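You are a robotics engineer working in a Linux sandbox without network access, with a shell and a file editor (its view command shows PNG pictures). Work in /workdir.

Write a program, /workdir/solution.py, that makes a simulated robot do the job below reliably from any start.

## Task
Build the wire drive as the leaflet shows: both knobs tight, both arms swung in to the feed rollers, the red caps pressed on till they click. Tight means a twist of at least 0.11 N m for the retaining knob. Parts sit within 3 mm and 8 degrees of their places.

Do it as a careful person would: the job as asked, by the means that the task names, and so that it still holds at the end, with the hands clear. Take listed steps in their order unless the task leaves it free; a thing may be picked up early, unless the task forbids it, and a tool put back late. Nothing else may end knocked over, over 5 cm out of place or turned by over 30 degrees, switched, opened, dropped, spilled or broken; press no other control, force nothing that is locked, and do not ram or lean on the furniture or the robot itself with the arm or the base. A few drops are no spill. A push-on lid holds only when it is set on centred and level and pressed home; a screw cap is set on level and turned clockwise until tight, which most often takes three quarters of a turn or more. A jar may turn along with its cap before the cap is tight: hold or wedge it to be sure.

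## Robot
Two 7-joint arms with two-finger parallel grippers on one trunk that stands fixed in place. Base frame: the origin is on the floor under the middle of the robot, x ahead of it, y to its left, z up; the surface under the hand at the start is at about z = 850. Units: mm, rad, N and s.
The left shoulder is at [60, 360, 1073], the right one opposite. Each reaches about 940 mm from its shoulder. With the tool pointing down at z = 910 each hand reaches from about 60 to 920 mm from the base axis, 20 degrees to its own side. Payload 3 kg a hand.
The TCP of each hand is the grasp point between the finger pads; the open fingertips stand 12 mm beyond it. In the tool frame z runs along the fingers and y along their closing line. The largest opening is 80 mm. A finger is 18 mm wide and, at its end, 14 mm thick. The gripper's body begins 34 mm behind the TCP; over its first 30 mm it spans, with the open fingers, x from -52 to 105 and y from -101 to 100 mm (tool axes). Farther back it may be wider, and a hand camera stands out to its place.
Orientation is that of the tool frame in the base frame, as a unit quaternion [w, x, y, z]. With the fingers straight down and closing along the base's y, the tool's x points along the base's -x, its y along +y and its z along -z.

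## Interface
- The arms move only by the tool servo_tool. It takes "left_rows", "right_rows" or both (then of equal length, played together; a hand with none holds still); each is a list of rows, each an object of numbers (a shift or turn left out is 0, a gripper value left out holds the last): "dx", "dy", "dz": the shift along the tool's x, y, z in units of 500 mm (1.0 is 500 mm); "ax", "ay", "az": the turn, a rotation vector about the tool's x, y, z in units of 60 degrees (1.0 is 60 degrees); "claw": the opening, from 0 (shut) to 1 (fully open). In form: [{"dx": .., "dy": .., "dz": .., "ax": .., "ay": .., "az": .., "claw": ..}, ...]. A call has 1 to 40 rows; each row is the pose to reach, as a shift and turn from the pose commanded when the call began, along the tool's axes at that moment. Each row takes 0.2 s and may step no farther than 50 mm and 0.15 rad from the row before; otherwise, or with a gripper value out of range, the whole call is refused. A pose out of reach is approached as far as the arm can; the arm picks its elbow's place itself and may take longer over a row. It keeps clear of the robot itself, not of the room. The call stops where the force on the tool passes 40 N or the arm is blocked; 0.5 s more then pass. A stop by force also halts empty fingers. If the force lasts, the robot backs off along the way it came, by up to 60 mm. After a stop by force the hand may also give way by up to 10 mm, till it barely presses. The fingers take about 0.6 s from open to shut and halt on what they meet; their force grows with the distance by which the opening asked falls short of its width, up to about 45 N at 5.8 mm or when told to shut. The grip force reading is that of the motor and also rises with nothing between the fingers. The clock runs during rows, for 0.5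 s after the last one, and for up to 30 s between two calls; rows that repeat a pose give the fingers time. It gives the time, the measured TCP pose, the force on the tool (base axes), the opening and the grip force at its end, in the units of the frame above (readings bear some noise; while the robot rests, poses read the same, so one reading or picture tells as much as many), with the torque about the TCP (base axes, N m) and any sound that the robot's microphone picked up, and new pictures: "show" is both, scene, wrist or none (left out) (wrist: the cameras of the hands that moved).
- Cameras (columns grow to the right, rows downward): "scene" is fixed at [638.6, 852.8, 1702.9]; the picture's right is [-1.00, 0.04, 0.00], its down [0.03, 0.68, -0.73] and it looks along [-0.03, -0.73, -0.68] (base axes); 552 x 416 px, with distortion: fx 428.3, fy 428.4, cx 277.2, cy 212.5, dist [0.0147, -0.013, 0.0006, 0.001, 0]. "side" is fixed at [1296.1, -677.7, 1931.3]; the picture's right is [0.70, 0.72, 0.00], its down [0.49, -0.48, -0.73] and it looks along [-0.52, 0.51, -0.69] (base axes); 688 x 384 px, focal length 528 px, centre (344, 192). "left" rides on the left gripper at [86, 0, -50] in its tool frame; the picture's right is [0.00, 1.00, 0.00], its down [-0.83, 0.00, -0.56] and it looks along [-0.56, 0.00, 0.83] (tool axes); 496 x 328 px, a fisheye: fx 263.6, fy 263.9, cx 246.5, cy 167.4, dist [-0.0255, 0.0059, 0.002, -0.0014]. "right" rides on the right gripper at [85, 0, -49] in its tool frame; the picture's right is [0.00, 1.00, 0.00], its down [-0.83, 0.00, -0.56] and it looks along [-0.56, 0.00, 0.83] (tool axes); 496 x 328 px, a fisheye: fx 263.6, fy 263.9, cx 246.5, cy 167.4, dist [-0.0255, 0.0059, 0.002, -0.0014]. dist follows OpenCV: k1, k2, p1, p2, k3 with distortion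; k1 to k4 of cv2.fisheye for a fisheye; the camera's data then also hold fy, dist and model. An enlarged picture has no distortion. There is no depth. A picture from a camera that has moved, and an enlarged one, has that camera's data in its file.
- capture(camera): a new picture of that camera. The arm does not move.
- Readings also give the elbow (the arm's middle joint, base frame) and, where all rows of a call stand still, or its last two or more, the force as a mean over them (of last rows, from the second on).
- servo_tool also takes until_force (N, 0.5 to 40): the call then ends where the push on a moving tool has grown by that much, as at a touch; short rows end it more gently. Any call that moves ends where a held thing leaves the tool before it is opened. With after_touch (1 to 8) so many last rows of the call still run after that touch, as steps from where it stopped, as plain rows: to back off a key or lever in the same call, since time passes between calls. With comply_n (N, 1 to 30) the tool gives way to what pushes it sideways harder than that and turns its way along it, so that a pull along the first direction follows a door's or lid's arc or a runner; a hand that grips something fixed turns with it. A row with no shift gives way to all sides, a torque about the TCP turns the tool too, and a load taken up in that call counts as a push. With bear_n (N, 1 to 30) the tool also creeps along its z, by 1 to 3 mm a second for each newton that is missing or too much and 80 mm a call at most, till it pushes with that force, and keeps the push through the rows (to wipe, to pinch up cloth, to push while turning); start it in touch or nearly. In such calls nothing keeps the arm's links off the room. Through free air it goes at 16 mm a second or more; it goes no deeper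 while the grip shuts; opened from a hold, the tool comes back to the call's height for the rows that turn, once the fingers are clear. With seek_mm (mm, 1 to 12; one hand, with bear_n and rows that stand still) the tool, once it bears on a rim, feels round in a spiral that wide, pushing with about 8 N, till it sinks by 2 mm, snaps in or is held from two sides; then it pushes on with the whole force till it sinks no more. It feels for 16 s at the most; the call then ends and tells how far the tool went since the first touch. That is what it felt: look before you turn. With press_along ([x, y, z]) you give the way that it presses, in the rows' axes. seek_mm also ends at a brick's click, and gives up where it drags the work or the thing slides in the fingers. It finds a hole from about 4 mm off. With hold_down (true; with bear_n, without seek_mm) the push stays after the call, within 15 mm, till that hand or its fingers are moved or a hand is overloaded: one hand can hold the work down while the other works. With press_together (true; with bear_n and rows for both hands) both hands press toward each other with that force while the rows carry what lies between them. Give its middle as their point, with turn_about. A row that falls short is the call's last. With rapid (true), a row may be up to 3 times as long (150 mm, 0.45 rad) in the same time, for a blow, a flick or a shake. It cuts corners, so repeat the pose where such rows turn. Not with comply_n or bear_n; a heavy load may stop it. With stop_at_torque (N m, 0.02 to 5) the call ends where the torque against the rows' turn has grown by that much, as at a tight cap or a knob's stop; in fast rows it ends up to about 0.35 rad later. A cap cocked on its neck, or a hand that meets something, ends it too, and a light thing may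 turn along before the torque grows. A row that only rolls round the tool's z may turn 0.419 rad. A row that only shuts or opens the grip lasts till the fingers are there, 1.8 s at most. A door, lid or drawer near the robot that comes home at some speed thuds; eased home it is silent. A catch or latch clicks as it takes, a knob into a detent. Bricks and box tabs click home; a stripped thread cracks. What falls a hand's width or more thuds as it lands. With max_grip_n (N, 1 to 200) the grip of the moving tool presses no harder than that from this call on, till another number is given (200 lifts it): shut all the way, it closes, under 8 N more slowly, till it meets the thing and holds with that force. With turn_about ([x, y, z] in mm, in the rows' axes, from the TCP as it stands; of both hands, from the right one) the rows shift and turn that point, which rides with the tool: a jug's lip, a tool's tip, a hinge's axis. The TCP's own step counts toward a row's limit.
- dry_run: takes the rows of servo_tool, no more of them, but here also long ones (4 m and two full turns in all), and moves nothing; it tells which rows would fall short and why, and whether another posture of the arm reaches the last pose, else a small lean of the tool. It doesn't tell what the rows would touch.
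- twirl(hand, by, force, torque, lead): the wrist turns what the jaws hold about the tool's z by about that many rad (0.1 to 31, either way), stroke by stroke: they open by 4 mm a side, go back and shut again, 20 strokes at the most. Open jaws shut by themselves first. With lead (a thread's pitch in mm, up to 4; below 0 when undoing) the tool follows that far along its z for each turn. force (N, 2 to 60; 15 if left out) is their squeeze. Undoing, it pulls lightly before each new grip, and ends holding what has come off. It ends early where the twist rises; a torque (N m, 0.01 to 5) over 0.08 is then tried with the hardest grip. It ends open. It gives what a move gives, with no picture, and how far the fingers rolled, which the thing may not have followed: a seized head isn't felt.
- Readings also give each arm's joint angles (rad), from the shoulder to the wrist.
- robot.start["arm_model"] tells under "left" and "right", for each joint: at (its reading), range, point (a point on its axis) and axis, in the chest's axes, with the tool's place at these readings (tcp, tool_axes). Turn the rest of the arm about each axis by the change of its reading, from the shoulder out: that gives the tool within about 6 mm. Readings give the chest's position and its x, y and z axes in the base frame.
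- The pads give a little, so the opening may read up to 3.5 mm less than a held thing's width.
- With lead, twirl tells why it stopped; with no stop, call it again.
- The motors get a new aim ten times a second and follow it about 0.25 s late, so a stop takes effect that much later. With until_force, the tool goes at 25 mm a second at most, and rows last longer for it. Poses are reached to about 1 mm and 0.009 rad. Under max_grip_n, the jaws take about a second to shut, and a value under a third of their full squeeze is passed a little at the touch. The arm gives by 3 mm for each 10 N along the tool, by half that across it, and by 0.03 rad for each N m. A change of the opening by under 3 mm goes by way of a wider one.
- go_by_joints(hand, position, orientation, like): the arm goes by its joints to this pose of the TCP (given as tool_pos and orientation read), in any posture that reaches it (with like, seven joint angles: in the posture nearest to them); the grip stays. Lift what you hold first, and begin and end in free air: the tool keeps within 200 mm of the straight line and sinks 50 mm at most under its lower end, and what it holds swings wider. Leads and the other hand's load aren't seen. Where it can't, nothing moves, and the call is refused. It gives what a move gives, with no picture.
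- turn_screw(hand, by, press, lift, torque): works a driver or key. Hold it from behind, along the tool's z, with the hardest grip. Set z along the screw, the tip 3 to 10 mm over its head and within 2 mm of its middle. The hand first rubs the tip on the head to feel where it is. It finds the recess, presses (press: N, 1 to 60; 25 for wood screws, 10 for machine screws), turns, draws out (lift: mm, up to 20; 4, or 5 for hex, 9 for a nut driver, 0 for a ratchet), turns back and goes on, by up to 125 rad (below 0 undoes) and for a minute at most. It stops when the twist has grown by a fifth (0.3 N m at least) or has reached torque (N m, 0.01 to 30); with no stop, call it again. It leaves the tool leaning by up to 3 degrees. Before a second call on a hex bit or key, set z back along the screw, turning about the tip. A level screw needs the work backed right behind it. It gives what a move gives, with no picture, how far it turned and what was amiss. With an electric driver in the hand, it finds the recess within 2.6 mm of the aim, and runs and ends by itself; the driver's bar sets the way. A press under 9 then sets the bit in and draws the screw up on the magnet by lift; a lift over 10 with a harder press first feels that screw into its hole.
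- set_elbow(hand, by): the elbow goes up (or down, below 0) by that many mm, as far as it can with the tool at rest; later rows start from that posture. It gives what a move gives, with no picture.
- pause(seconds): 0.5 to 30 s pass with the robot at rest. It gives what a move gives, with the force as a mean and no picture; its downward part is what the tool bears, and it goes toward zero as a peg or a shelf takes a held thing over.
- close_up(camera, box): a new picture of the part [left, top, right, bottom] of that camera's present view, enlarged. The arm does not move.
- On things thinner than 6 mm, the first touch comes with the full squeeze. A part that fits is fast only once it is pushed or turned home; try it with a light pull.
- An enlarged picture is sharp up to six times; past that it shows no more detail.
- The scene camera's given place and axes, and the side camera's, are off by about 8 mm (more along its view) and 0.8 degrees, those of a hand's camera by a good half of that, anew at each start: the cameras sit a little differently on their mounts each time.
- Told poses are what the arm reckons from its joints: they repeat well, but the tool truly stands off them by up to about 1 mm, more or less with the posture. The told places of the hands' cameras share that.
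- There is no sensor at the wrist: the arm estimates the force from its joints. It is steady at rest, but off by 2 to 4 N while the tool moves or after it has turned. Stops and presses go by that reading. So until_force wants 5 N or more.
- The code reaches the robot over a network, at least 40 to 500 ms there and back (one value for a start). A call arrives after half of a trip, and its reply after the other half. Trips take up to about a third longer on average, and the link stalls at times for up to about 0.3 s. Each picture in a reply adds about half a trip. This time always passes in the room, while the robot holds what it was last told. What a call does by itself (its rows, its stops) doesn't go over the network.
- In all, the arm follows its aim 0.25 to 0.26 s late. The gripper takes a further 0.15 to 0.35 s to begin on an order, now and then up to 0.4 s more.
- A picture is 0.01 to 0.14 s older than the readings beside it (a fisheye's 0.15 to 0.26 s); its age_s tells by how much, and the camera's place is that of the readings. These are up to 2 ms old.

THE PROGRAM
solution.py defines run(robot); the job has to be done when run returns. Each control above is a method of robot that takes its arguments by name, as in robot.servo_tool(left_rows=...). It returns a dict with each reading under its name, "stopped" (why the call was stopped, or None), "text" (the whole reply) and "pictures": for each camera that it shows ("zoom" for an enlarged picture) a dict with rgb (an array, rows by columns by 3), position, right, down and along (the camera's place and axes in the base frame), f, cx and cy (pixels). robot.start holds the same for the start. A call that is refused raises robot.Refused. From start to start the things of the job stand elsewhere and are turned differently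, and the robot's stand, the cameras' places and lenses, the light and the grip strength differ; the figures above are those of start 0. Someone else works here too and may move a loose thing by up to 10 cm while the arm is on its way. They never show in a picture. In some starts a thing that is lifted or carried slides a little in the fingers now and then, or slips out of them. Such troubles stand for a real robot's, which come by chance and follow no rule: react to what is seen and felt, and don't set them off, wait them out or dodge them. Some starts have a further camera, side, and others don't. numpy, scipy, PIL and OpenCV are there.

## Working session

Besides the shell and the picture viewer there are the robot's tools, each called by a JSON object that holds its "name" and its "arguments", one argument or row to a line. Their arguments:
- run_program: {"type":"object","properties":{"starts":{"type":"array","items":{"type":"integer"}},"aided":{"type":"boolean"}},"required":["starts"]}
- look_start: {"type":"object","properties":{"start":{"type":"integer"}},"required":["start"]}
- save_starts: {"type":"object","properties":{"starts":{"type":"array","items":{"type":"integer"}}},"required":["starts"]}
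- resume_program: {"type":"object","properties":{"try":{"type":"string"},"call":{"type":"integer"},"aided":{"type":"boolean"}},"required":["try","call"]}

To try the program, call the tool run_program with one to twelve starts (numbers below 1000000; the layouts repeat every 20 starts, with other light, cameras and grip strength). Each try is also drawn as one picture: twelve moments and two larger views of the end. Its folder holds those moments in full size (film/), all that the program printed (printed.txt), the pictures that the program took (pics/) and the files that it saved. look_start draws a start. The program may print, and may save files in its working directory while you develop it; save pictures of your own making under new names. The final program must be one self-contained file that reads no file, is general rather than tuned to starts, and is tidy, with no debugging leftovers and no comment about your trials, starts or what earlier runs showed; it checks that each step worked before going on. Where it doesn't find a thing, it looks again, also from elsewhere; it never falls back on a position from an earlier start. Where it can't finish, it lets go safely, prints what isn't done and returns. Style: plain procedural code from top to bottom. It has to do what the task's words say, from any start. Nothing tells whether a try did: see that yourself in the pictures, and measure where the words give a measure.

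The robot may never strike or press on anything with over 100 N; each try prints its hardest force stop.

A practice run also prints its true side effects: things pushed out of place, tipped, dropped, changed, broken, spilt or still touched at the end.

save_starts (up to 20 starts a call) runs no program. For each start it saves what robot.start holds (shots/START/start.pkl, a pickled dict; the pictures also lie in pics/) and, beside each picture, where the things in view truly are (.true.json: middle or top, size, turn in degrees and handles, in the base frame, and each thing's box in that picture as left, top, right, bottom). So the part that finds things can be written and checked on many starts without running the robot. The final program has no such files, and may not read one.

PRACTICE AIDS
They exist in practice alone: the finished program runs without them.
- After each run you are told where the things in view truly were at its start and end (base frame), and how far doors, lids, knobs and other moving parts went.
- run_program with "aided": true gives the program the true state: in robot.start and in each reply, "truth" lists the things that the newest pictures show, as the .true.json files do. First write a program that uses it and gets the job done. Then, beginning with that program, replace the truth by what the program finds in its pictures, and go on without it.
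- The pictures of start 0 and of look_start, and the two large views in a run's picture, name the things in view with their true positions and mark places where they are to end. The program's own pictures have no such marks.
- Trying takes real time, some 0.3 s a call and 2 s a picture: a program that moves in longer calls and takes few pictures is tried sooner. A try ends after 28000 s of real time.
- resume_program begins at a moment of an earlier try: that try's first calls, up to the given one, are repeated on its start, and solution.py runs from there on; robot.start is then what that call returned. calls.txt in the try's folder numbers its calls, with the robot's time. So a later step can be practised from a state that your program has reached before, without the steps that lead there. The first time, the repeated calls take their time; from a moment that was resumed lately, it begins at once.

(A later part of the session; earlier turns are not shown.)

```bash
cd /workdir && cat src/30_things.py src/40_fit.py src/45_scan.py
```

```text
# ---------------------------------------------------------------- the things of the job
# A part's frame has its origin in the middle of its foot, z up. The housing's has it in the middle of the plate's top.

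def make_shape(edges, solids, rough=None, pattern=None, **more):
    """edges are for the last fit, rough ones for the first, and the pattern is what a search looks for."""
    return dict(edges=np.vstack(edges), rough=np.vstack(rough or edges), pattern=np.vstack(pattern or rough or edges), solids=solids, **more)


def hold(width, z0, z1, aim, broad=0.0, T=np.eye(4)):
    """A place for the pads: they close along y of T, that far apart, on a patch from z0 to z1, aimed at a height."""
    return dict(T=T, width=width, aim=aim, patch=np.array([[x, 0, z] for x in np.linspace(-broad, broad, 9 if broad else 1)
                                                           for z in np.arange(z0, z1 + 0.1, 0.5)]))


def rest(lie, step=360, span=360, leans=False):
    """A way to lie on a level face, with the turns about the upright that a search has to try."""
    return dict(up=lie[2], axes=[rz(yaw) @ lie for yaw in range(0, span, step)], leans=leans)


def stud(x, y, radius, height, bevel):
    return lathe([(radius + 1, 0), (radius, 0), (radius, height - bevel), (radius - bevel, height), (0, height)],
                 frame([x, y, 0]), 1.0, hidden=(1,))


def drum(radius, z0, z1, T=np.eye(4)):
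    return lathe([(0, z0), (radius, z0), (radius, z1), (0, z1)], T, 2.0)


def make_housing():
    edges = [block([-69.5, -119.5, -7.3], [69.5, 119.5, -0.7], 12.0), block([-11.8, -111.8, 0], [11.8, -86.2, 26.8], 6.0)]
    rough = [block([-70, -120, -8], [70, 120, 0], 6.0), block([-12, -112, 0], [12, -86, 27], 4.0)]
    solids = [box([-70, -120, -8], [70, 120, 0]), box([-62, -112, -50], [62, 112, -8]), box([-12, -112, 0], [12, -86, 27]),
              cylinder(17, 60, 96, frame([0, 50, -28], ry(90)))]
    for x, y in itertools.product((-60, 60), (-110, 110)):
        edges.append(lathe([(5, 0), (4.2, 0), (4.2, 0.5), (0, 0.5)], frame([x, y, 0]), 0.8))
        rough.append(ring(4.2, [x, y, 0], [0, 0, 1]))
    for pin in [(-35.9, 0, 5, 18, 1.2), (42, 82, 4, 31, 1.2), (42, -82, 4, 31, 1.2),
                *((x, y, 2.5, 12, 0.9) for x in (-7, 7) for y in (0, 88))]:
        edges.append(stud(*pin))
        solids.append(cylinder(pin[2], 0, pin[3], frame([pin[0], pin[1], 0])))
    for y in (-36, 36):
        T = frame([-19, y, 0])
        edges.append(lathe([(6, 0), (5, 0), (5, 20.6), (4, 21.6), (3.95, 29.5), (3, 30.5), (0, 30.5)], T, 1.0, hidden=(1,)))
        solids += [cylinder(5, 0, 21, T), cylinder(4, 21, 30.5, T)]
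    wire = frame([0, 0, 16], rx(-90))
    edges += [lathe([(0, -86), (4, -86), (4, -63), (2, -61), (0, -61)], wire, hidden=(1,)),
              lathe([(0, -134), (10, -134), (10, -112), (0, -112)], wire, hidden=(1, 2))]
    rough += edges[-2:]
    solids += [cylinder(4, -86, -61, wire), cylinder(10, -134, -112, wire)]
    return make_shape(edges, solids, rough)


def make_guide(x, tube):
    edges = [block([-x + 0.15, -12.85, 0.1], [x - 0.15, 12.85, 29.9]), seam(x, 13, 12.9), ring(1.6, [-x, 0, 16], [-1, 0, 0]),
             *(ring(2.9, [0, y, 0], [0, 0, -1]) for y in (-7, 7))]
    solids = [box([-x, -13, 0], [x, 13, 30])]
    holds = [hold(26, 0, 30, 19, x)]
    if tube:
        holds.append(hold(38, 11, 21, 16, 4, frame([9, 0, 0], rz(90))))
        wire = frame([0, 0, 16], ry(90))
        edges.append(lathe([(5, x), (4, x), (4, 26), (2, 28), (0, 28)], wire))
        solids.append(cylinder(4, x, 27, wire))
    else:
        holds.append(hold(16, 0, 30, 19, 13, frame(axes=rz(90))))
        edges.append(ring(1.6, [x, 0, 16], [1, 0, 0]))
    period = 360 if tube else 180
    rests = [rest(lie, 10, period, True) for lie in (rx(0), rx(90), ry(-90))] + [rest(ry(54), 15)] * tube
    return make_shape(edges, solids, holds=holds, rests=rests, tips=14, middle=[0, 0, 15], period=period,
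                      flips=[rx(180)], colour='blue' if tube else 'brass')


def make_pinion():
    more = [lathe([(11, 10), (10, 10), (9.9, 19.9), (0, 20)], hidden=(1,)), ring(5.3, [0, 0, 20], [0, 0, 1]), ring(5.25, [0, 0, 0], [0, 0, -1])]
    return make_shape([teeth(25, 17.25, 20.2, 0, 10, 1.36, 0.64)] + more, [cylinder(18.4, 0, 10), cylinder(10, 10, 20)],
                      more, [fringe(18.6, 10)] + more, holds=[hold(20, 10, 20, 15), hold(37, 0, 10, 5)], tips=11.2,
                      rests=[rest(rx(0), leans=True), rest(rx(180), leans=True), rest(rx(90), 20), rest(rx(130), 30)],
                      middle=[0, 0, 5], period=360 / 25, flips=[rx(180)], colour='grey')


def make_gear():
    more = [ring(5.23, [0, 0, 10], [0, 0, 1]), ring(5.23, [0, 0, 0], [0, 0, -1])]
    return make_shape([teeth(28, 19.35, 22.2, 0, 10, 1.35, 0.63)] + more, [cylinder(20.5, 0, 10)],
                      more, [fringe(20.7, 10)] + more, holds=[hold(41, 0, 10, 5)], tips=1.8,
                      rests=[rest(rx(0), leans=True), rest(rx(90), 15, 180)], middle=[0, 0, 5], period=360 / 28, flips=[], colour='grey')


def wheel(z, T=np.eye(4)):
    return lathe([(0, z), (17.9, z), (18.5, z + 0.6), (18.5, z + 5), (17.5, z + 6), (18.5, z + 7), (18.5, z + 11.4),
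                  (17.9, z + 12), (0, z + 12)], T, hidden=(4,))


def make_roller():
    more = [ring(5.25, [0, 0, 12], [0, 0, 1]), ring(5.25, [0, 0, 0], [0, 0, -1])]
    return make_shape([wheel(0)] + more, [cylinder(18.4, 0, 12)], [drum(18.4, 0.2, 11.8)] + more, holds=[hold(37, 0, 12, 6)], tips=2.2,
                      rests=[rest(rx(0), leans=True), rest(rx(90), 15, 180)], middle=[0, 0, 6], period=0, flips=[], colour='grey')


def make_knob():
    edges = lathe([(4.35, 8), (4.35, 0.6), (4.95, 0), (8.4, 0), (9, 0.6), (9, 5), (13.5, 5), (14, 5.5), (14, 10.5), (13.5, 11),
                   (14, 11.5), (14, 17.5), (13.5, 18), (0, 18)], step=1.2, hidden=(9,))
    rough = lathe([(4.6, 8), (4.6, 0), (8.8, 0), (8.8, 5), (13.9, 5), (13.9, 11), (13.9, 18), (0, 18)])
    return make_shape([edges], [cylinder(8.9, 0, 5), cylinder(13.9, 5, 18)], [rough], holds=[hold(28, 5, 18, 11.5)], tips=9.5,
                      rests=[rest(rx(0), leans=True), rest(rx(180), leans=True), rest(rx(90), 20), rest(rx(45), 30)],
                      middle=[0, 0, 11.5], period=0, flips=[rx(180)], colour='grey')


def make_arm():
    end = frame([ARM_LENGTH, 0, 0])
    more = [lathe([(4.25, 8), (4.25, 0), (10.9, 0), (10.9, 22), (4.25, 22), (4.25, 8)]), block([0, -8.9, 0.1], [ARM_LENGTH, 8.9, 8.4]),
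            lathe([(6, 22), (5, 22), (5, 23.4), (0, 23.4)], end)]
    solids = [cylinder(11, 0, 22), box([0, -9, 0], [ARM_LENGTH, 9, 8.5]), cylinder(18.4, 10, 22, end), cylinder(9, 0, 10, end),
              cylinder(5, 22, 23.5, end)]
    return make_shape([wheel(10, end)] + more, solids, [drum(18.4, 10, 22, end)] + more, holds=[hold(22, 0, 22, 12)], tips=10,
                      rests=[rest(rx(0), 6, leans=True)] + [rest(rx(roll), 8) for roll in (90, 180, -90)],
                      middle=[32, 0, 12], period=360, flips=[], colour='green')


def make_cap():
    edges = lathe([(4.2, 8), (4.2, 0), (9.9, 0), (10, 8.3), (10, 14), (8, 16), (0, 16)], step=1.2)
    return make_shape([edges], [cylinder(9.9, 0, 14.4), cylinder(8.4, 14, 16)], holds=[hold(20, 0, 14, 8)], tips=3,
                      rests=[rest(rx(0), leans=True), rest(rx(180), leans=True), rest(rx(90), 20)],
                      middle=[0, 0, 8], period=0, flips=[rx(180)], colour='red')


ARM_LENGTH = 51.45
PLATE_HEIGHT = 50.0
PLATE_SIZE = np.array([140.0, 240.0])
BOARD_SIZE = np.array([200.0, 260.0, 16.0])
HOUSING = make_housing()
BOARD = make_shape([block([-99.5, -129.5, 0], [99.5, 129.5, 15.5], 6.0)], [box([-100, -130, 0], [100, 130, 16])])
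SHAPES = {'inlet guide': make_guide(10, True), 'middle guide': make_guide(8, False), 'pinion': make_pinion(),
          'gear': make_gear(), 'roller': make_roller(), 'knob': make_knob(), 'arm': make_arm(), 'cap': make_cap()}


# ---------------------------------------------------------------- fitting shapes to pictures

WEBER = 0.02


def project(pic, points):
    """Pixels and depths of points in an enlarged picture."""
    v = (points - pic['cam'][:3, 3]) @ pic['cam'][:3, :3]
    depth = np.maximum(v[..., 2], 1.0)
    return v[..., :2] / depth[..., None] * pic['f'] + pic['mid'], depth


def back_project(pic, pixel, z):
    """Where the ray through a pixel meets the level z."""
    ray = pic['cam'][:3, :3] @ np.r_[(np.asarray(pixel) - pic['mid']) / pic['f'], 1]
    return pic['cam'][:3, 3] + ray * (z - pic['cam'][2, 3]) / ray[2]


def gradients(pic, blur):
    """The colour gradient's tensor (xx, xy, yy) at a blur, in units of the picture's faintest clear edge."""
    blur = 2 ** (round(2 * np.log2(max(blur, 0.7))) / 2)
    if blur not in pic['cache']:
        soft = cv2.GaussianBlur(pic['rgb'].astype(np.float32), (0, 0), blur)
        gx, gy = (cv2.Sobel(soft, -1, a, 1 - a, scale=1 / 8) for a in (1, 0))
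        tensor = np.dstack([(gx * gx).mean(2), (gx * gy).mean(2), (gy * gy).mean(2)])
        noise = np.sqrt(np.percentile((tensor[..., 0] + tensor[..., 2])[::3, ::3], 35))
        faint = 2.0 * noise + 1.0 / np.hypot(blur, 1.0)
        if 'known' in pic:
            faint = (faint + WEBER * soft.mean(2) / np.hypot(blur, 1.0) + 999.0 * pic['known'])[..., None]
        pic['cache'][blur] = (tensor / faint ** 2).astype(np.float32)
    return pic['cache'][blur]


def sample(image, pixels):
    pixels = pixels.astype(np.float32)
    return cv2.remap(image, pixels[..., 0], pixels[..., 1], cv2.INTER_LINEAR, borderMode=cv2.BORDER_REPLICATE)


def in_view(shape, T, pic, edges='edges'):
    """The edge samples that a picture should show: points, pixels, depths, normals in the picture, weights."""
    rows, eye = shape[edges], apply(inv(T), pic['cam'][:3, 3])
    to_eye = unit(eye - rows[:, :3])
    a, b = (to_eye * rows[:, 6:9]).sum(1), (to_eye * rows[:, 9:12]).sum(1)
    outline = a * b <= 0
    keep = outline | ((rows[:, 13] == SHARP) & (np.maximum(a, b) > 0.1))
    keep[keep] = ~hidden_by(shape['solids'], rows[keep, :3], eye, shape.get('shrink', 0.6))
    rows, outline = rows[keep], outline[keep]
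    points = apply(T, rows[:, :3])
    pixels, depth = project(pic, points)
    along = project(pic, points + 0.1 * rows[:, 3:6] @ T[:3, :3].T)[0] - pixels
    weight = rows[:, 12] * np.minimum(np.linalg.norm(along, axis=1) * depth / pic['f'] / 0.1, 1)
    weight *= np.where(outline, 1.0, 0.7)
    keep = (pixels > 3).all(1) & (pixels < np.array(pic['rgb'].shape[1::-1]) - 4).all(1)
    keep &= ~hidden_by(pic['screens'], points, pic['cam'][:3, 3], -0.5)
    normals = unit(along)[:, ::-1] * [1, -1]
    return points[keep], pixels[keep], depth[keep], normals[keep], weight[keep]


def find_edges(pic, pixels, normals, reach, blur):
    """For each sample the offset (px) of the likeliest edge along its normal, and how clear that edge is (0 to 1)."""
    step = max(0.5, reach / 12)
    offsets = np.arange(-np.ceil(reach / step) - 1, np.ceil(reach / step) + 2) * step
    tensor = sample(gradients(pic, blur), pixels[:, None] + offsets[None, :, None] * normals[:, None])
    nx, ny = normals[:, :1], normals[:, 1:]
    across = tensor[..., 0] * nx * nx + 2 * tensor[..., 1] * nx * ny + tensor[..., 2] * ny * ny
    lengthwise = tensor[..., 0] + tensor[..., 2] - across
    clear = np.maximum(across - 3 * lengthwise, 0) / (across + 1.0)
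    strength = np.sqrt(np.maximum(across, 1e-9))
    left, mid, right = strength[:, :-2], strength[:, 1:-1], strength[:, 2:]
    merit = ((mid > left) & (mid >= right)) * clear[:, 1:-1]
    best = np.argmax(merit * mid ** 0.25 * np.exp(-1.2 * (offsets[1:-1] / reach) ** 2), axis=1)
    i = np.arange(len(best))
    left, mid, right = left[i, best], mid[i, best], right[i, best]
    fine = np.clip(0.5 * (right - left) / np.maximum(2 * mid - left - right, 1e-6), -0.5, 0.5)
    return offsets[best + 1] + fine * step, merit[i, best]


def match(shape, T, pic, reach, edges='edges'):
    """Compares a posed shape with a picture within reach (mm).

    Gives the points, the way (in space) in which each moves across its edge, its miss (mm), how clear and how
    near its edge is, and the length that it stands for."""
    points, pixels, depth, normals, weight = in_view(shape, T, pic, edges)
    if len(points) < 5:
        return np.zeros((0, 3)), np.zeros((0, 3)), np.zeros(0), np.zeros(0), np.zeros(0)
    per_mm = pic['f'] / np.median(depth)
    reach = max(reach * per_mm, 1.6)
    offset, clear = find_edges(pic, pixels, normals, reach, reach / 3.5)
    slope = -((pixels - pic['mid']) * normals).sum(1) / pic['f']
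    across = np.c_[normals, slope] @ pic['cam'][:3, :3].T
    return points, across, offset * depth / pic['f'], clear / (1 + (offset / (0.5 * reach)) ** 4), weight


def fit(shape, T, pics, reaches, prior=None, edges='edges'):
    """Moves a pose until the shape's edges lie on those of the pictures.

    prior is a pose and a 6 x 6 weight on the shift and turn away from it, both in the base's axes."""
    for reach in reaches:
        stiff, pull = np.diag([0.02] * 3 + [6.0] * 3) / reach ** 2, np.zeros(6)
        for pic in pics:
            points, across, miss, good, weight = match(shape, T, pic, reach, edges)
            J = np.c_[across, np.cross(points - T[:3, 3], across)]
            w = 0.2 * weight * good / (0.25 * reach) ** 2
            stiff, pull = stiff + J.T @ (J * w[:, None]), pull + J.T @ (w * miss)
        if prior is not None:
            stiff = stiff + prior[1]
            pull = pull + prior[1] @ np.r_[prior[0][:3, 3] - T[:3, 3], rotvec(prior[0][:3, :3] @ T[:3, :3].T)]
        change = np.linalg.solve(stiff, pull)
        T = frame(T[:3, 3] + change[:3], rot(change[3:]) @ T[:3, :3])
    return T


def rate(shape, T, pics, reach=0.5, edges='edges'):
    """The share of the expected edges that the pictures show, and their length (mm).

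    The direction in which the fewest are found counts for half, so that stripes alone do not pass."""
    found = total = 0.0
    for pic in pics:
        across, _, good, weight = match(shape, T, pic, reach, edges)[1:]
        ways = (across @ pic['cam'][:3, :2] @ np.array([rz(a)[:2, 0] for a in range(0, 180, 15)]).T) ** 4
        worst = ((good * weight) @ ways / (weight @ ways + 1)).min()
        found, total = found + (good @ weight + worst * weight.sum()) / 2, total + weight.sum()
    return float(found / max(total, 1.0)), float(total)


def merit(shape, T, pics, reach=0.5, edges='edges'):
    """The length of the edges that are found, less a price for each that is expected."""
    share, length = rate(shape, T, pics, reach, edges)
    return (share - 0.2) * length


def refine(shape, start, pics, weight, reach=2.0, finest=0.4):
    """The fit that begins at a pose, first by the rough edges; weight holds it near there."""
    toothed = 0 < shape['period'] < 90
    T = fit(shape, start, pics, reach * np.array([1, 0.8, 0.6, 0.5]), (start, weight + toothed * np.diag([0, 0, 0, 1e3, 1e3, 1e3])), 'rough')
    if toothed:
        spins = [frame(axes=rz(shape['period'] * k / 6)) for k in range(6)]
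        spin = max(spins, key=lambda S: merit(shape, T @ S, pics, 1.2))
        T, start = T @ spin, start @ spin
    return fit(shape, T, pics, np.geomspace(1.2, finest, 6), (start, weight))
# ---------------------------------------------------------------- searching pictures for shapes

def from_above(pic, middle, half, pitch):
    """The picture as a camera in its place would take it looking straight down, with maps of the nearness of clear
    edges in twelve directions. The maps have a cell every pitch mm at middle's level, the picture four pixels."""
    view = dict(pic, cam=frame(pic['cam'][:3, 3], np.diag([1.0, -1.0, -1.0])), f=4 * (pic['cam'][2, 3] - middle[2]) / pitch,
                mid=np.zeros(2), cache={})
    size = int(8 * half / pitch)
    view['mid'] = size / 2 - project(view, np.asarray(middle, float))[0]
    old, new = (np.array([[p['f'], 0, p['mid'][0]], [0, p['f'], p['mid'][1]], [0, 0, 1]]) @ p['cam'][:3, :3].T for p in (pic, view))
    warp = new @ np.linalg.inv(old), (size, size)
    view['rgb'] = cv2.warpPerspective(pic['rgb'], *warp, borderMode=cv2.BORDER_REPLICATE)
    inside = cv2.warpPerspective(np.ones(pic['rgb'].shape[:2], np.float32), *warp)
    if 'known' in pic:
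        view['known'] = cv2.warpPerspective(pic['known'], *warp)
    xx, xy, yy = cv2.split(gradients(view, 1.4))
    maps = []
    for nx, ny in (rz(15 * k)[:2, 0].astype(np.float32) for k in range(12)):
        across = xx * nx * nx + 2 * xy * nx * ny + yy * ny * ny
        by = np.array([round(ny), round(nx)])
        crest = (across >= np.roll(across, by, (0, 1))) & (across >= np.roll(across, -by, (0, 1)))
        clear = np.maximum(4 * across - 3 * (xx + yy), 0) / (across + 1) * crest
        wide = [cv2.dilate(clear, cv2.getStructuringElement(cv2.MORPH_ELLIPSE, (n, n)))[::4, ::4] for n in (5, 9)]
        maps.append((wide[0] + wide[1]) / 2)
    busy = cv2.blur((xx + yy) / (xx + yy + 1), (5, 5))[::4, ::4]
    maps = np.where(inside[::4, ::4] > 0.9, maps + [busy - 0.25, 0.75 - busy], np.float32(0.28))
    view['maps'] = np.pad(maps, ((0, 0), (MARGIN, MARGIN), (MARGIN, MARGIN)), constant_values=0.28)
    return view


def scan(view, shape, poses, spot, half, count):
    """Slides each pose within half (mm) of a spot; gives the count best places as (merit, pose)."""
    rows, eye = shape['pattern'][::len(shape['pattern']) // 300 * 2 + 1], view['cam'][:3, 3]
    poses = frame(spot) @ poses
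    eyes = np.einsum('mji,mj->mi', poses[:, :3, :3], eye - poses[:, :3, 3])
    to_eye = unit(eyes[:, None] - rows[:, :3])
    a, b = (to_eye * rows[:, 6:9]).sum(2), (to_eye * rows[:, 9:12]).sum(2)
    which, row = np.nonzero((a * b <= 0) | ((rows[:, 13] != OUTLINE_ONLY) & (np.maximum(a, b) > 0.1)))
    keep = ~hidden_by(shape['solids'], rows[row, :3], eyes[which], 0.6)
    which, row = which[keep], row[keep]
    points, ways = (np.einsum('nij,nj->ni', poses[which, :3, :3], rows[row, i:i + 3]) for i in (0, 3))
    pixels, depth = project(view, points + poses[which, :3, 3])
    along = project(view, points + poses[which, :3, 3] + ways)[0] - pixels
    weight = rows[row, 12] * np.minimum(np.linalg.norm(along, axis=1) * depth / view['f'], 1) * np.where((a * b <= 0)[which, row], 1, 0.6)
    weight = (weight * len(shape['pattern']) / len(rows)).astype(np.float32)
    direction = np.round(np.arctan2(along[:, 0], -along[:, 1]) * 12 / np.pi).astype(int) % 12
    direction = np.where(rows[row, 13] >= BUSY, rows[row, 13].astype(int), direction)
    pitch = 4 * np.median(depth) / view['f']
    n = int(half / pitch) + 1
    windows = np.lib.stride_tricks.sliding_window_view(view['maps'], (2 * n + 1, 2 * n + 1), (1, 2))
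    u, v = np.clip(np.round(pixels / 4).astype(int) + MARGIN - n, 0, windows.shape[1] - 1).T
    starts = np.searchsorted(which, np.arange(len(poses) + 1))
    scores = np.array([np.tensordot(weight[i:j], windows[direction[i:j], v[i:j], u[i:j]], 1) - 0.3 * weight[i:j].sum()
                       for i, j in zip(starts, starts[1:])])
    best, found = scores.max(0), []
    peaks = np.argwhere(best == ndimage.maximum_filter(best, 9))
    for v, u in sorted(map(tuple, peaks), key=lambda p: -best[p])[:count]:
        found.append((float(best[v, u]), shifted(poses[scores[:, v, u].argmax()], [(u - n) * pitch, (n - v) * pitch, 0])))
    return found


MARGIN = 90
```

```bash
cd /workdir && cat src/50_robot.py src/55_room.py src/60_calibrate.py
```

```text
# ---------------------------------------------------------------- the robot

DOWN = np.diag([-1.0, 1.0, -1.0])
SIDE = {'left': 1, 'right': -1}
OTHER = {'left': 'right', 'right': 'left'}
bot = {}


class Trouble(Exception):
    """A step did not work out; the caller may look again and retry."""


def connect(robot):
    bot.update(robot=robot, reading=robot.start, lens={}, mount={})
    for hand in SIDE:
        lens = bot['lens'][hand] = robot.start['pictures'][hand]
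        axes = Rotation.from_matrix(np.array([lens['right'], lens['down'], lens['along']], float).T).as_matrix()
        bot['mount'][hand] = inv(tool(hand)) @ frame(lens['position'], axes)


def call(name, **arguments):
    try:
        reply = getattr(bot['robot'], name)(**arguments)
    except bot['robot'].Refused as refusal:
        raise Trouble(f'{name} was refused: {refusal}')
    if 'left_tool_pos' in reply:
        bot['reading'] = reply
    return reply


def tool(hand):
    w, x, y, z = bot['reading'][hand + '_orientation']
    return frame(bot['reading'][hand + '_tool_pos'], Rotation.from_quat([x, y, z, w]).as_matrix())


def gap(hand):
    return bot['reading'][hand + '_finger_gap']


def force(hand):
    return np.array(bot['reading'][hand + '_contact_force'])


def joints(hand):
    return np.array(bot['reading'][hand + '_joint angles'])


def shoulder(hand):
    return np.add(bot['reading']['chest position'], bot['robot'].start['arm_model'][hand]['point'][0])


def forward(hand, angles):
    """The tool's pose at these joint angles, and each joint's axis and place."""
    model = bot['robot'].start['arm_model'][hand]
    R, t = np.eye(3), np.array(bot['reading']['chest position'], float)
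    axes, places = [], []
    for axis, point, turn in zip(np.array(model['axis']), np.array(model['point']), angles - model['at']):
        axes.append(R @ axis)
        places.append(R @ point + t)
        R = R @ rot(axis * turn)
        t = places[-1] - R @ point
    return frame(R @ model['tcp'] + t, R @ np.array(model['tool_axes']).T), np.array(axes), np.array(places)


def solve(hand, goal):
    """Joint angles with the elbow up that put the tool at goal with room to spare, or None."""
    low, high = np.array(bot['robot'].start['arm_model'][hand]['range']).T
    low, high = low + [0.1, 0.1, 0.1, 0.5, 0.1, 0.15, 0.12], high - 0.12
    if norm(goal[:3, 3] - 207 * goal[:3, 2] - shoulder(hand)) > 810:
        return None
    angles = np.array([0, 0, 0, 1.8, 0, 1.3, 0.0])
    for step in range(30):
        T, axes, places = forward(hand, angles)
        if step < 3:
            level = goal[:3, 0] @ swing(T[:3, 2], goal[:3, 2]) @ T[:3, :2]
            angles[6] += np.arctan2(level[1], level[0]) * np.sign(axes[6] @ T[:3, 2])
            T, axes, places = forward(hand, angles)
        miss = np.r_[goal[:3, 3] - T[:3, 3], 300 * cv2.Rodrigues(goal[:3, :3] @ T[:3, :3].T)[0].ravel()]
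        if norm(miss) < 1.5:
            middle = (low[6] + high[6]) / 2
            angles[6] = middle + wrap(angles[6] - middle, 2 * np.pi)
            return angles if low[6] < angles[6] < high[6] else None
        J = np.vstack([np.cross(axes, T[:3, 3] - places).T, 300 * axes.T]) * [1, 1, 0.5, 1, 1, 1, 1]
        change = J.T @ np.linalg.solve(J @ J.T + 400 * np.eye(6), miss * min(1, 250 / norm(miss)))
        angles += change * [1, 1, 0.5, 1, 1, 1, 1]
        angles[:6] = np.clip(angles[:6], low[:6], high[:6])
    return None


def split_turn(hand, goal):
    """The lean (a rotation vector) and the roll about the tool (rad) that lead to goal within the wrist's range."""
    now = tool(hand)[:3, :3]
    lean = swing(now[:, 2], goal[:3, 2])
    level = goal[:3, 0] @ lean @ now[:, :2]
    roll = np.arctan2(level[1], level[0])
    angles = solve(hand, goal) if abs(roll) > 0.8 else None
    if angles is not None:
        wanted = (angles[6] - joints(hand)[6]) * np.sign(forward(hand, angles)[1][6] @ goal[:3, 2])
        roll = wanted + wrap(roll - wanted, 2 * np.pi)
    return rotvec(lean), roll


def path(hand, goal, speed):
    """Poses, one for each row, on a straight line to goal; speed is in mm a second."""
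    start = tool(hand)
    lean, roll = split_turn(hand, goal)
    shift = goal[:3, 3] - start[:3, 3]
    count = int(np.ceil(max(norm(shift) / (0.2 * speed), np.hypot(norm(lean), roll) / min(0.135, speed / 500), 1)))
    steps = np.ones(count) if count < 2 else np.r_[0.5, np.ones(count - 1), 0.45, 0.15]
    return [frame(start[:3, 3] + s * shift, rot(s * lean) @ start[:3, :3] @ rot([0, 0, s * roll]))
            for s in np.cumsum(steps) / steps.sum()]


def play(hand, poses, opening=None, **options):
    """Takes the tool through poses, in as many calls as that needs; ends at a stop."""
    for first in range(0, len(poses), 22 if len(poses) > 26 else 26):
        back, rows = inv(tool(hand)), []
        for pose in poses[first:first + (22 if len(poses) > 26 else 26)]:
            step = back @ pose
            numbers = np.r_[step[:3, 3] / 500, rotvec(step[:3, :3]) / np.radians(60)]
            rows.append(dict(zip(('dx', 'dy', 'dz', 'ax', 'ay', 'az'), map(float, numbers))))
            if opening is not None:
                rows[-1]['claw'] = float(np.clip(opening / 80, 0, 1))
        reply = call('servo_tool', **{hand + '_rows': rows}, **options)
        if reply['stopped']:
            break
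    return reply


def go(hand, goal, speed=220, opening=None, **options):
    """A straight move through free air, with time at its end to come to rest."""
    for _ in range(2):
        reply = play(hand, path(hand, goal, speed) + [goal], opening, **options)
        miss = inv(goal) @ tool(hand)
        if reply['stopped']:
            break
        if norm(miss[:3, 3]) < 4 and norm(rotvec(miss[:3, :3])) < 0.04:
            return
    raise Trouble(f'the {hand} hand did not get there: {reply["stopped"] or "it fell short"}')


def settle(hand, goal, speed=60):
    """A short move that is corrected until the tool reads as wanted."""
    for _ in range(3):
        go(hand, goal, speed)
        if norm(tool(hand)[:3, 3] - goal[:3, 3]) < 0.25:
            break


def feel(hand, goal, push, **options):
    """A slow straight move that ends at a touch; tells whether it did."""
    return bool(play(hand, path(hand, goal, options.pop('speed', 18)), until_force=push, **options)['stopped'])


def grip(hand, opening, rows=2, **options):
    return play(hand, [tool(hand)] * rows, opening, **options)


def camera(hand):
    return tool(hand) @ bot['mount'][hand]


def aimed(hand, point, away, yaw, tilt, above=5.0):
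    """The tool's pose, turned by yaw and tilted by tilt, whose camera has point that far away and so many degrees
    above the middle of its picture. With a tilt of 34 the camera looks straight down."""
    axes = rz(yaw) @ ry(tilt) @ DOWN
    mount = bot['mount'][hand]
    ray = axes @ mount[:3, :3] @ rx(above)[:, 2]
    return frame(np.asarray(point, float) - away * ray - axes @ mount[:3, 3], axes)


def zoom(hand, point, radius):
    """An enlarged picture of a ball of that radius (mm) about a point."""
    lens = bot['lens'][hand]
    v = apply(inv(camera(hand)), point)
    off = np.arctan2(np.hypot(v[0], v[1]), v[2])
    bent = off * (1 + np.polyval(list(lens['dist'])[::-1] + [0], off ** 2))
    middle = lens['f'] * bent * unit(v[:2]) + [lens['cx'], lens['cy']]
    half = max(lens['f'] * np.arctan(radius / norm(v)), 20)
    size = np.array(lens['rgb'].shape[1::-1])
    corners = np.r_[np.clip(middle - half, 0, size - 30), np.clip(middle + half, 30, size)]
    picture = call('close_up', camera=hand, box=[int(round(c)) for c in corners])['pictures']['zoom']
    return dict(rgb=np.asarray(picture['rgb']), tool=tool(hand), cam=camera(hand), f=picture['f'], cache={},
                mid=np.array([picture['cx'], picture['cy']]) - 0.5, screens=moved(finger_solids(gap(hand)), tool(hand)),
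                point=np.array(point, float), radius=radius)


def mosaic(hand, point, radius):
    """The same, twice as fine: blended from four enlarged pictures."""
    cam, size = camera(hand), 1000
    v = apply(inv(cam), point)
    f = size / 2 * v[2] / radius
    mid, rgb = size / 2 - f * v[:2] / v[2], 0
    for i, j in itertools.product((-1, 1), (-1, 1)):
        piece = zoom(hand, apply(cam, v + radius / 2 * np.array([i, j, 0])), 0.56 * radius)
        into = np.c_[f / piece['f'] * np.eye(2), mid - f / piece['f'] * piece['mid']]
        columns, rows = (np.clip(0.5 + side * (np.arange(size) - size / 2) / 40, 0, 1) for side in (i, j))
        rgb = rgb + np.outer(rows, columns)[..., None] * cv2.warpAffine(piece['rgb'], into, (size, size), borderMode=cv2.BORDER_REPLICATE)
    return dict(piece, rgb=rgb.astype(np.uint8), f=f, mid=mid, point=np.array(point, float), radius=radius)
# ---------------------------------------------------------------- the hand's shape and the room around it

TIP = 12.0
NOMINAL_TABLE = 850.0
world = dict(housing=None, boards=[], loose=[], fitted=[])


def finger_solids(opening):
    solids = []
    for T in (frame([0, opening / 2, 0]), frame([0, -opening / 2, 0], rz(180))):
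        solids += [box([-9, 0, -6], [9, 14.5, TIP], T), box([-10, 9, -16], [10, 21, -6], T), box([-10.5, 11, -34], [10.5, 26.5, -16], T)]
    return solids


def skin(lo, hi, step):
    """Points all over the faces of a box."""
    grid = np.stack(np.meshgrid(*(np.linspace(a, b, int(np.ceil((b - a) / step)) + 1) for a, b in zip(lo, hi))), -1).reshape(-1, 3)
    return grid[((grid == lo) | (grid == hi)).any(1)]


FINGER = np.vstack([skin([-9, 0, -6], [9, 14.5, TIP], 3.7), skin([-10, 9, -15], [10, 20.5, -11], 5),
                    skin([-10.5, 12, -32], [10.5, 26.5, -22], 5.3)])
BODY = np.vstack([skin([-22, -101, -50], [22, 101, -34], 12), skin([-31, -102, -100], [31, 102, -75], 35),
                  skin([-52, -18, -77], [-29, 18, -41], 12), skin([-45, -45, -200], [45, 45, -107], 45),
                  apply(frame([89, 0, -64], ry(-34)), skin([-13, -13, -13], [13, 13, 13], 13)), [[65, 0, -70], [45, 0, -80]]])


def finger_points(opening):
    one = FINGER + [0, opening / 2, 0]
    return np.vstack([one, one * [1, -1, 1]])


def table_level():
    return NOMINAL_TABLE if world['housing'] is None else world['housing'][2, 3] - PLATE_HEIGHT


def solids_of(part):
    return moved(SHAPES[part['kind']]['solids'], part['T'])


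def obstacles(without=None):
    """All that the hand must keep off: table, housing, boards, parts, and the tackle round the working area."""
    on_table = shifted(world['housing'], [0, 0, -PLATE_HEIGHT])
    solids = [box([-900, -1500, -99], [900, 1500, 0], on_table), box([222, -1500, 0], [900, 1500, 45], on_table),
              box([245, -220, 0], [900, -40, 100], on_table), box([-900, 472, 0], [900, 1500, 22], on_table),
              box([-900, 555, 0], [900, 1500, 130], on_table)] + moved(HOUSING['solids'], world['housing'])
    for T in world['boards']:
        solids += moved(BOARD['solids'], T)
    for part in world['loose'] + world['fitted']:
        if part is not without:
            solids += solids_of(part)
    return solids


def near(solids, point, reach):
    return [solid for solid in solids if distance([solid], np.array([point]))[0] < reach]


def room_for(T, opening, solids):
    """How much room (mm) the hand has at a pose; its body asks for 4 mm more than its fingers do."""
    return min(distance(solids, apply(T, finger_points(opening))).min(), distance(solids, apply(T, BODY)).min() - 4)


def backed(T, by):
    """The pose T drawn back along the tool."""
    return T @ frame([0, 0, -by])


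def travel(hand, goal, opening=None):
    """Goes up, across above everything on the table, and down to goal."""
    start = tool(hand)
    droop = max(-(BODY @ T[2, :3]).min() for T in (start, goal))
    level = table_level() + 135 + max(droop + 10, 0)
    ends = [frame([*T[:2, 3], max(T[2, 3], level)], T[:3, :3]) for T in (start, goal)]
    if norm(goal[:2, 3] - start[:2, 3]) > 8 or norm(rotvec(goal[:3, :3] @ start[:3, :3].T)) > 0.15:
        if ends[0][2, 3] > start[2, 3] + 3:
            go(hand, ends[0], 120)
        if ends[1][2, 3] > goal[2, 3] + 3:
            go(hand, ends[1], opening=opening)
    go(hand, goal, opening=opening)


def park(hand):
    """Takes a hand out of the other's way, back into its easy posture."""
    home = frame([400, 390 * SIDE[hand], 1200], DOWN)
    if norm(tool(hand)[:3, 3] - home[:3, 3]) > 20:
        if tool(hand)[2, 3] < 1080:
            go(hand, shifted(tool(hand), [0, 0, 60]), 120)
        go(hand, home)
# ---------------------------------------------------------------- the housing, and the hand cameras' true mounts

def bearing(hand, point):
    return heading(np.asarray(point)[:2] - shoulder(hand)[:2])


def look(hand, point, radius, away, turn=0, tilt=15):
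    """Takes the camera to a point, turned so far from the arm's bearing or as near to that as it can, and pictures it."""
    park(OTHER[hand])
    solids = obstacles() if world['housing'] is not None else []
    for more_turn, more_tilt in (0, 0), (0, -15), (-45, 0), (45, 0), (-90, 0), (-90, -15), (-180, 0), (-180, -20), (0, -30):
        view = aimed(hand, point, away, bearing(hand, point) + turn + more_turn, tilt + more_tilt)
        if solve(hand, view) is not None and room_for(view, 80, solids) > 20:
            travel(hand, view, 80)
            return (mosaic if 100 < radius < 200 else zoom)(hand, point, radius)
    raise Trouble(f'the {hand} camera cannot get to {np.round(point[:2])}')


def find_housing():
    poses = np.array([frame(axes=rz(yaw)) for yaw in range(0, 360, 3)])
    for hand, x, y in ('left', 610, 20), ('right', 610, -20), ('left', 610, 260), ('right', 610, -260), ('left', 440, 20), ('right', 780, -20):
        spot = np.array([x, y, NOMINAL_TABLE + PLATE_HEIGHT])
        pic = look(hand, spot, 250, 380, tilt=12)
        fits = []
        for _, T in scan(from_above(pic, spot, 330, 3), HOUSING, poses, spot, 220, 4):
            for start in T, turned(T, rz(180)):
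                fits.append(fit(HOUSING, start, [pic], [8, 6, 5, 4, 3, 2, 2], (start, np.diag([0, 0, 0, 1e5, 1e5, 0])), 'rough'))
        T = max(fits, key=lambda T: merit(HOUSING, T, [pic], 1.5, 'rough'))
        if merit(HOUSING, T, [pic], 1.5, 'rough') > 330:
            world['housing'] = frame(T[:3, 3], rz(heading(T[:3, 0])))
            return
    raise Trouble('the housing is not in sight')


def solve_mount(hand, pics, plate_level=None):
    """Finds the mount and the housing's place with which all pictures of the housing agree."""
    told, start = bot['mount'][hand], world['housing']

    def unpack(x):
        return told @ frame(x[:3], rot(x[3:6])), turned(shifted(start, x[6:9]), rot([0, 0, x[9]]))

    def misses(x, seen):
        mount, housing = unpack(x)
        rows = [w * (((apply(inv(T @ mount) @ housing, on_housing) - in_camera) * across).sum(1) - miss)
                for T, on_housing, in_camera, across, miss, w in seen]
        return np.concatenate(rows + [0.01 * x[:3], x[3:6], [0 if plate_level is None else 2 * (housing[2, 3] - plate_level)]])

    x = np.zeros(10)
    for reaches, edges, spread in (([14, 12, 10, 8, 6, 4, 3, 2], 'rough', (-12, 0, 12)), ([6, 4, 3, 2, 1.5], 'rough', (0,)),
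                                   ([1.5, 1, 0.7], 'edges', (0,)), ([1, 0.7], 'edges', (0,))):
        mount, housing = unpack(x)
        seen = []
        for pic in pics:
            pic['cam'] = pic['tool'] @ mount
            fits = [fit(HOUSING, shifted(housing, [dx, dy, 0]), [pic], reaches, edges=edges) for dx in spread for dy in spread]
            T = max(fits, key=lambda T: merit(HOUSING, T, [pic], reaches[-1], edges))
            points, across, miss, good, weight = match(HOUSING, T, pic, reaches[-1], edges)
            seen.append((pic['tool'], apply(inv(T), points), apply(inv(pic['cam']), points), across @ pic['cam'][:3, :3], miss,
                         np.sqrt(good * weight / max(good @ weight, 1))))
        best = least_squares(misses, x, x_scale=[1, 1, 1, 0.005, 0.005, 0.005, 1, 1, 1, 0.005], args=(seen,))
        x = best.x
    if np.sqrt(2 * best.cost / len(pics)) > 0.6:
        raise Trouble(f'the pictures of the {hand} hand do not agree')
    bot['mount'][hand], world['housing'] = unpack(x)


def calibrate(hand):
    """Looks at the housing from all round and touches its plate."""
    park(OTHER[hand])
    middle, pics = world['housing'][:3, 3], []
    ahead = bearing(hand, middle)
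    for yaw, tilt, lean in (90, 5, 0), (90, 5, 25), (0, 8, 0), (-90, 5, 25), (-180, 5, 0), (-180, 34, 0):
        view = turned(aimed(hand, middle, 235, ahead + yaw, tilt), rz(ahead) @ ry(-lean) @ rz(-ahead), middle)
        if solve(hand, view) is not None:
            go(hand, view, opening=80)
            pics.append(zoom(hand, middle, 140))
    solve_mount(hand, pics)
    spot = frame(apply(world['housing'], [-48, 75 * SIDE[hand], TIP]), rz(ahead - 90) @ DOWN)
    travel(hand, shifted(spot, [0, 0, 45]), 0)
    go(hand, shifted(spot, [0, 0, 8]), 60)
    if not feel(hand, shifted(spot, [0, 0, -7]), 5, speed=8):
        raise Trouble('the plate was not felt')
    level = tool(hand)[2, 3] - TIP
    go(hand, shifted(spot, [0, 0, 90]), 120, 80)
    solve_mount(hand, pics, level)
```

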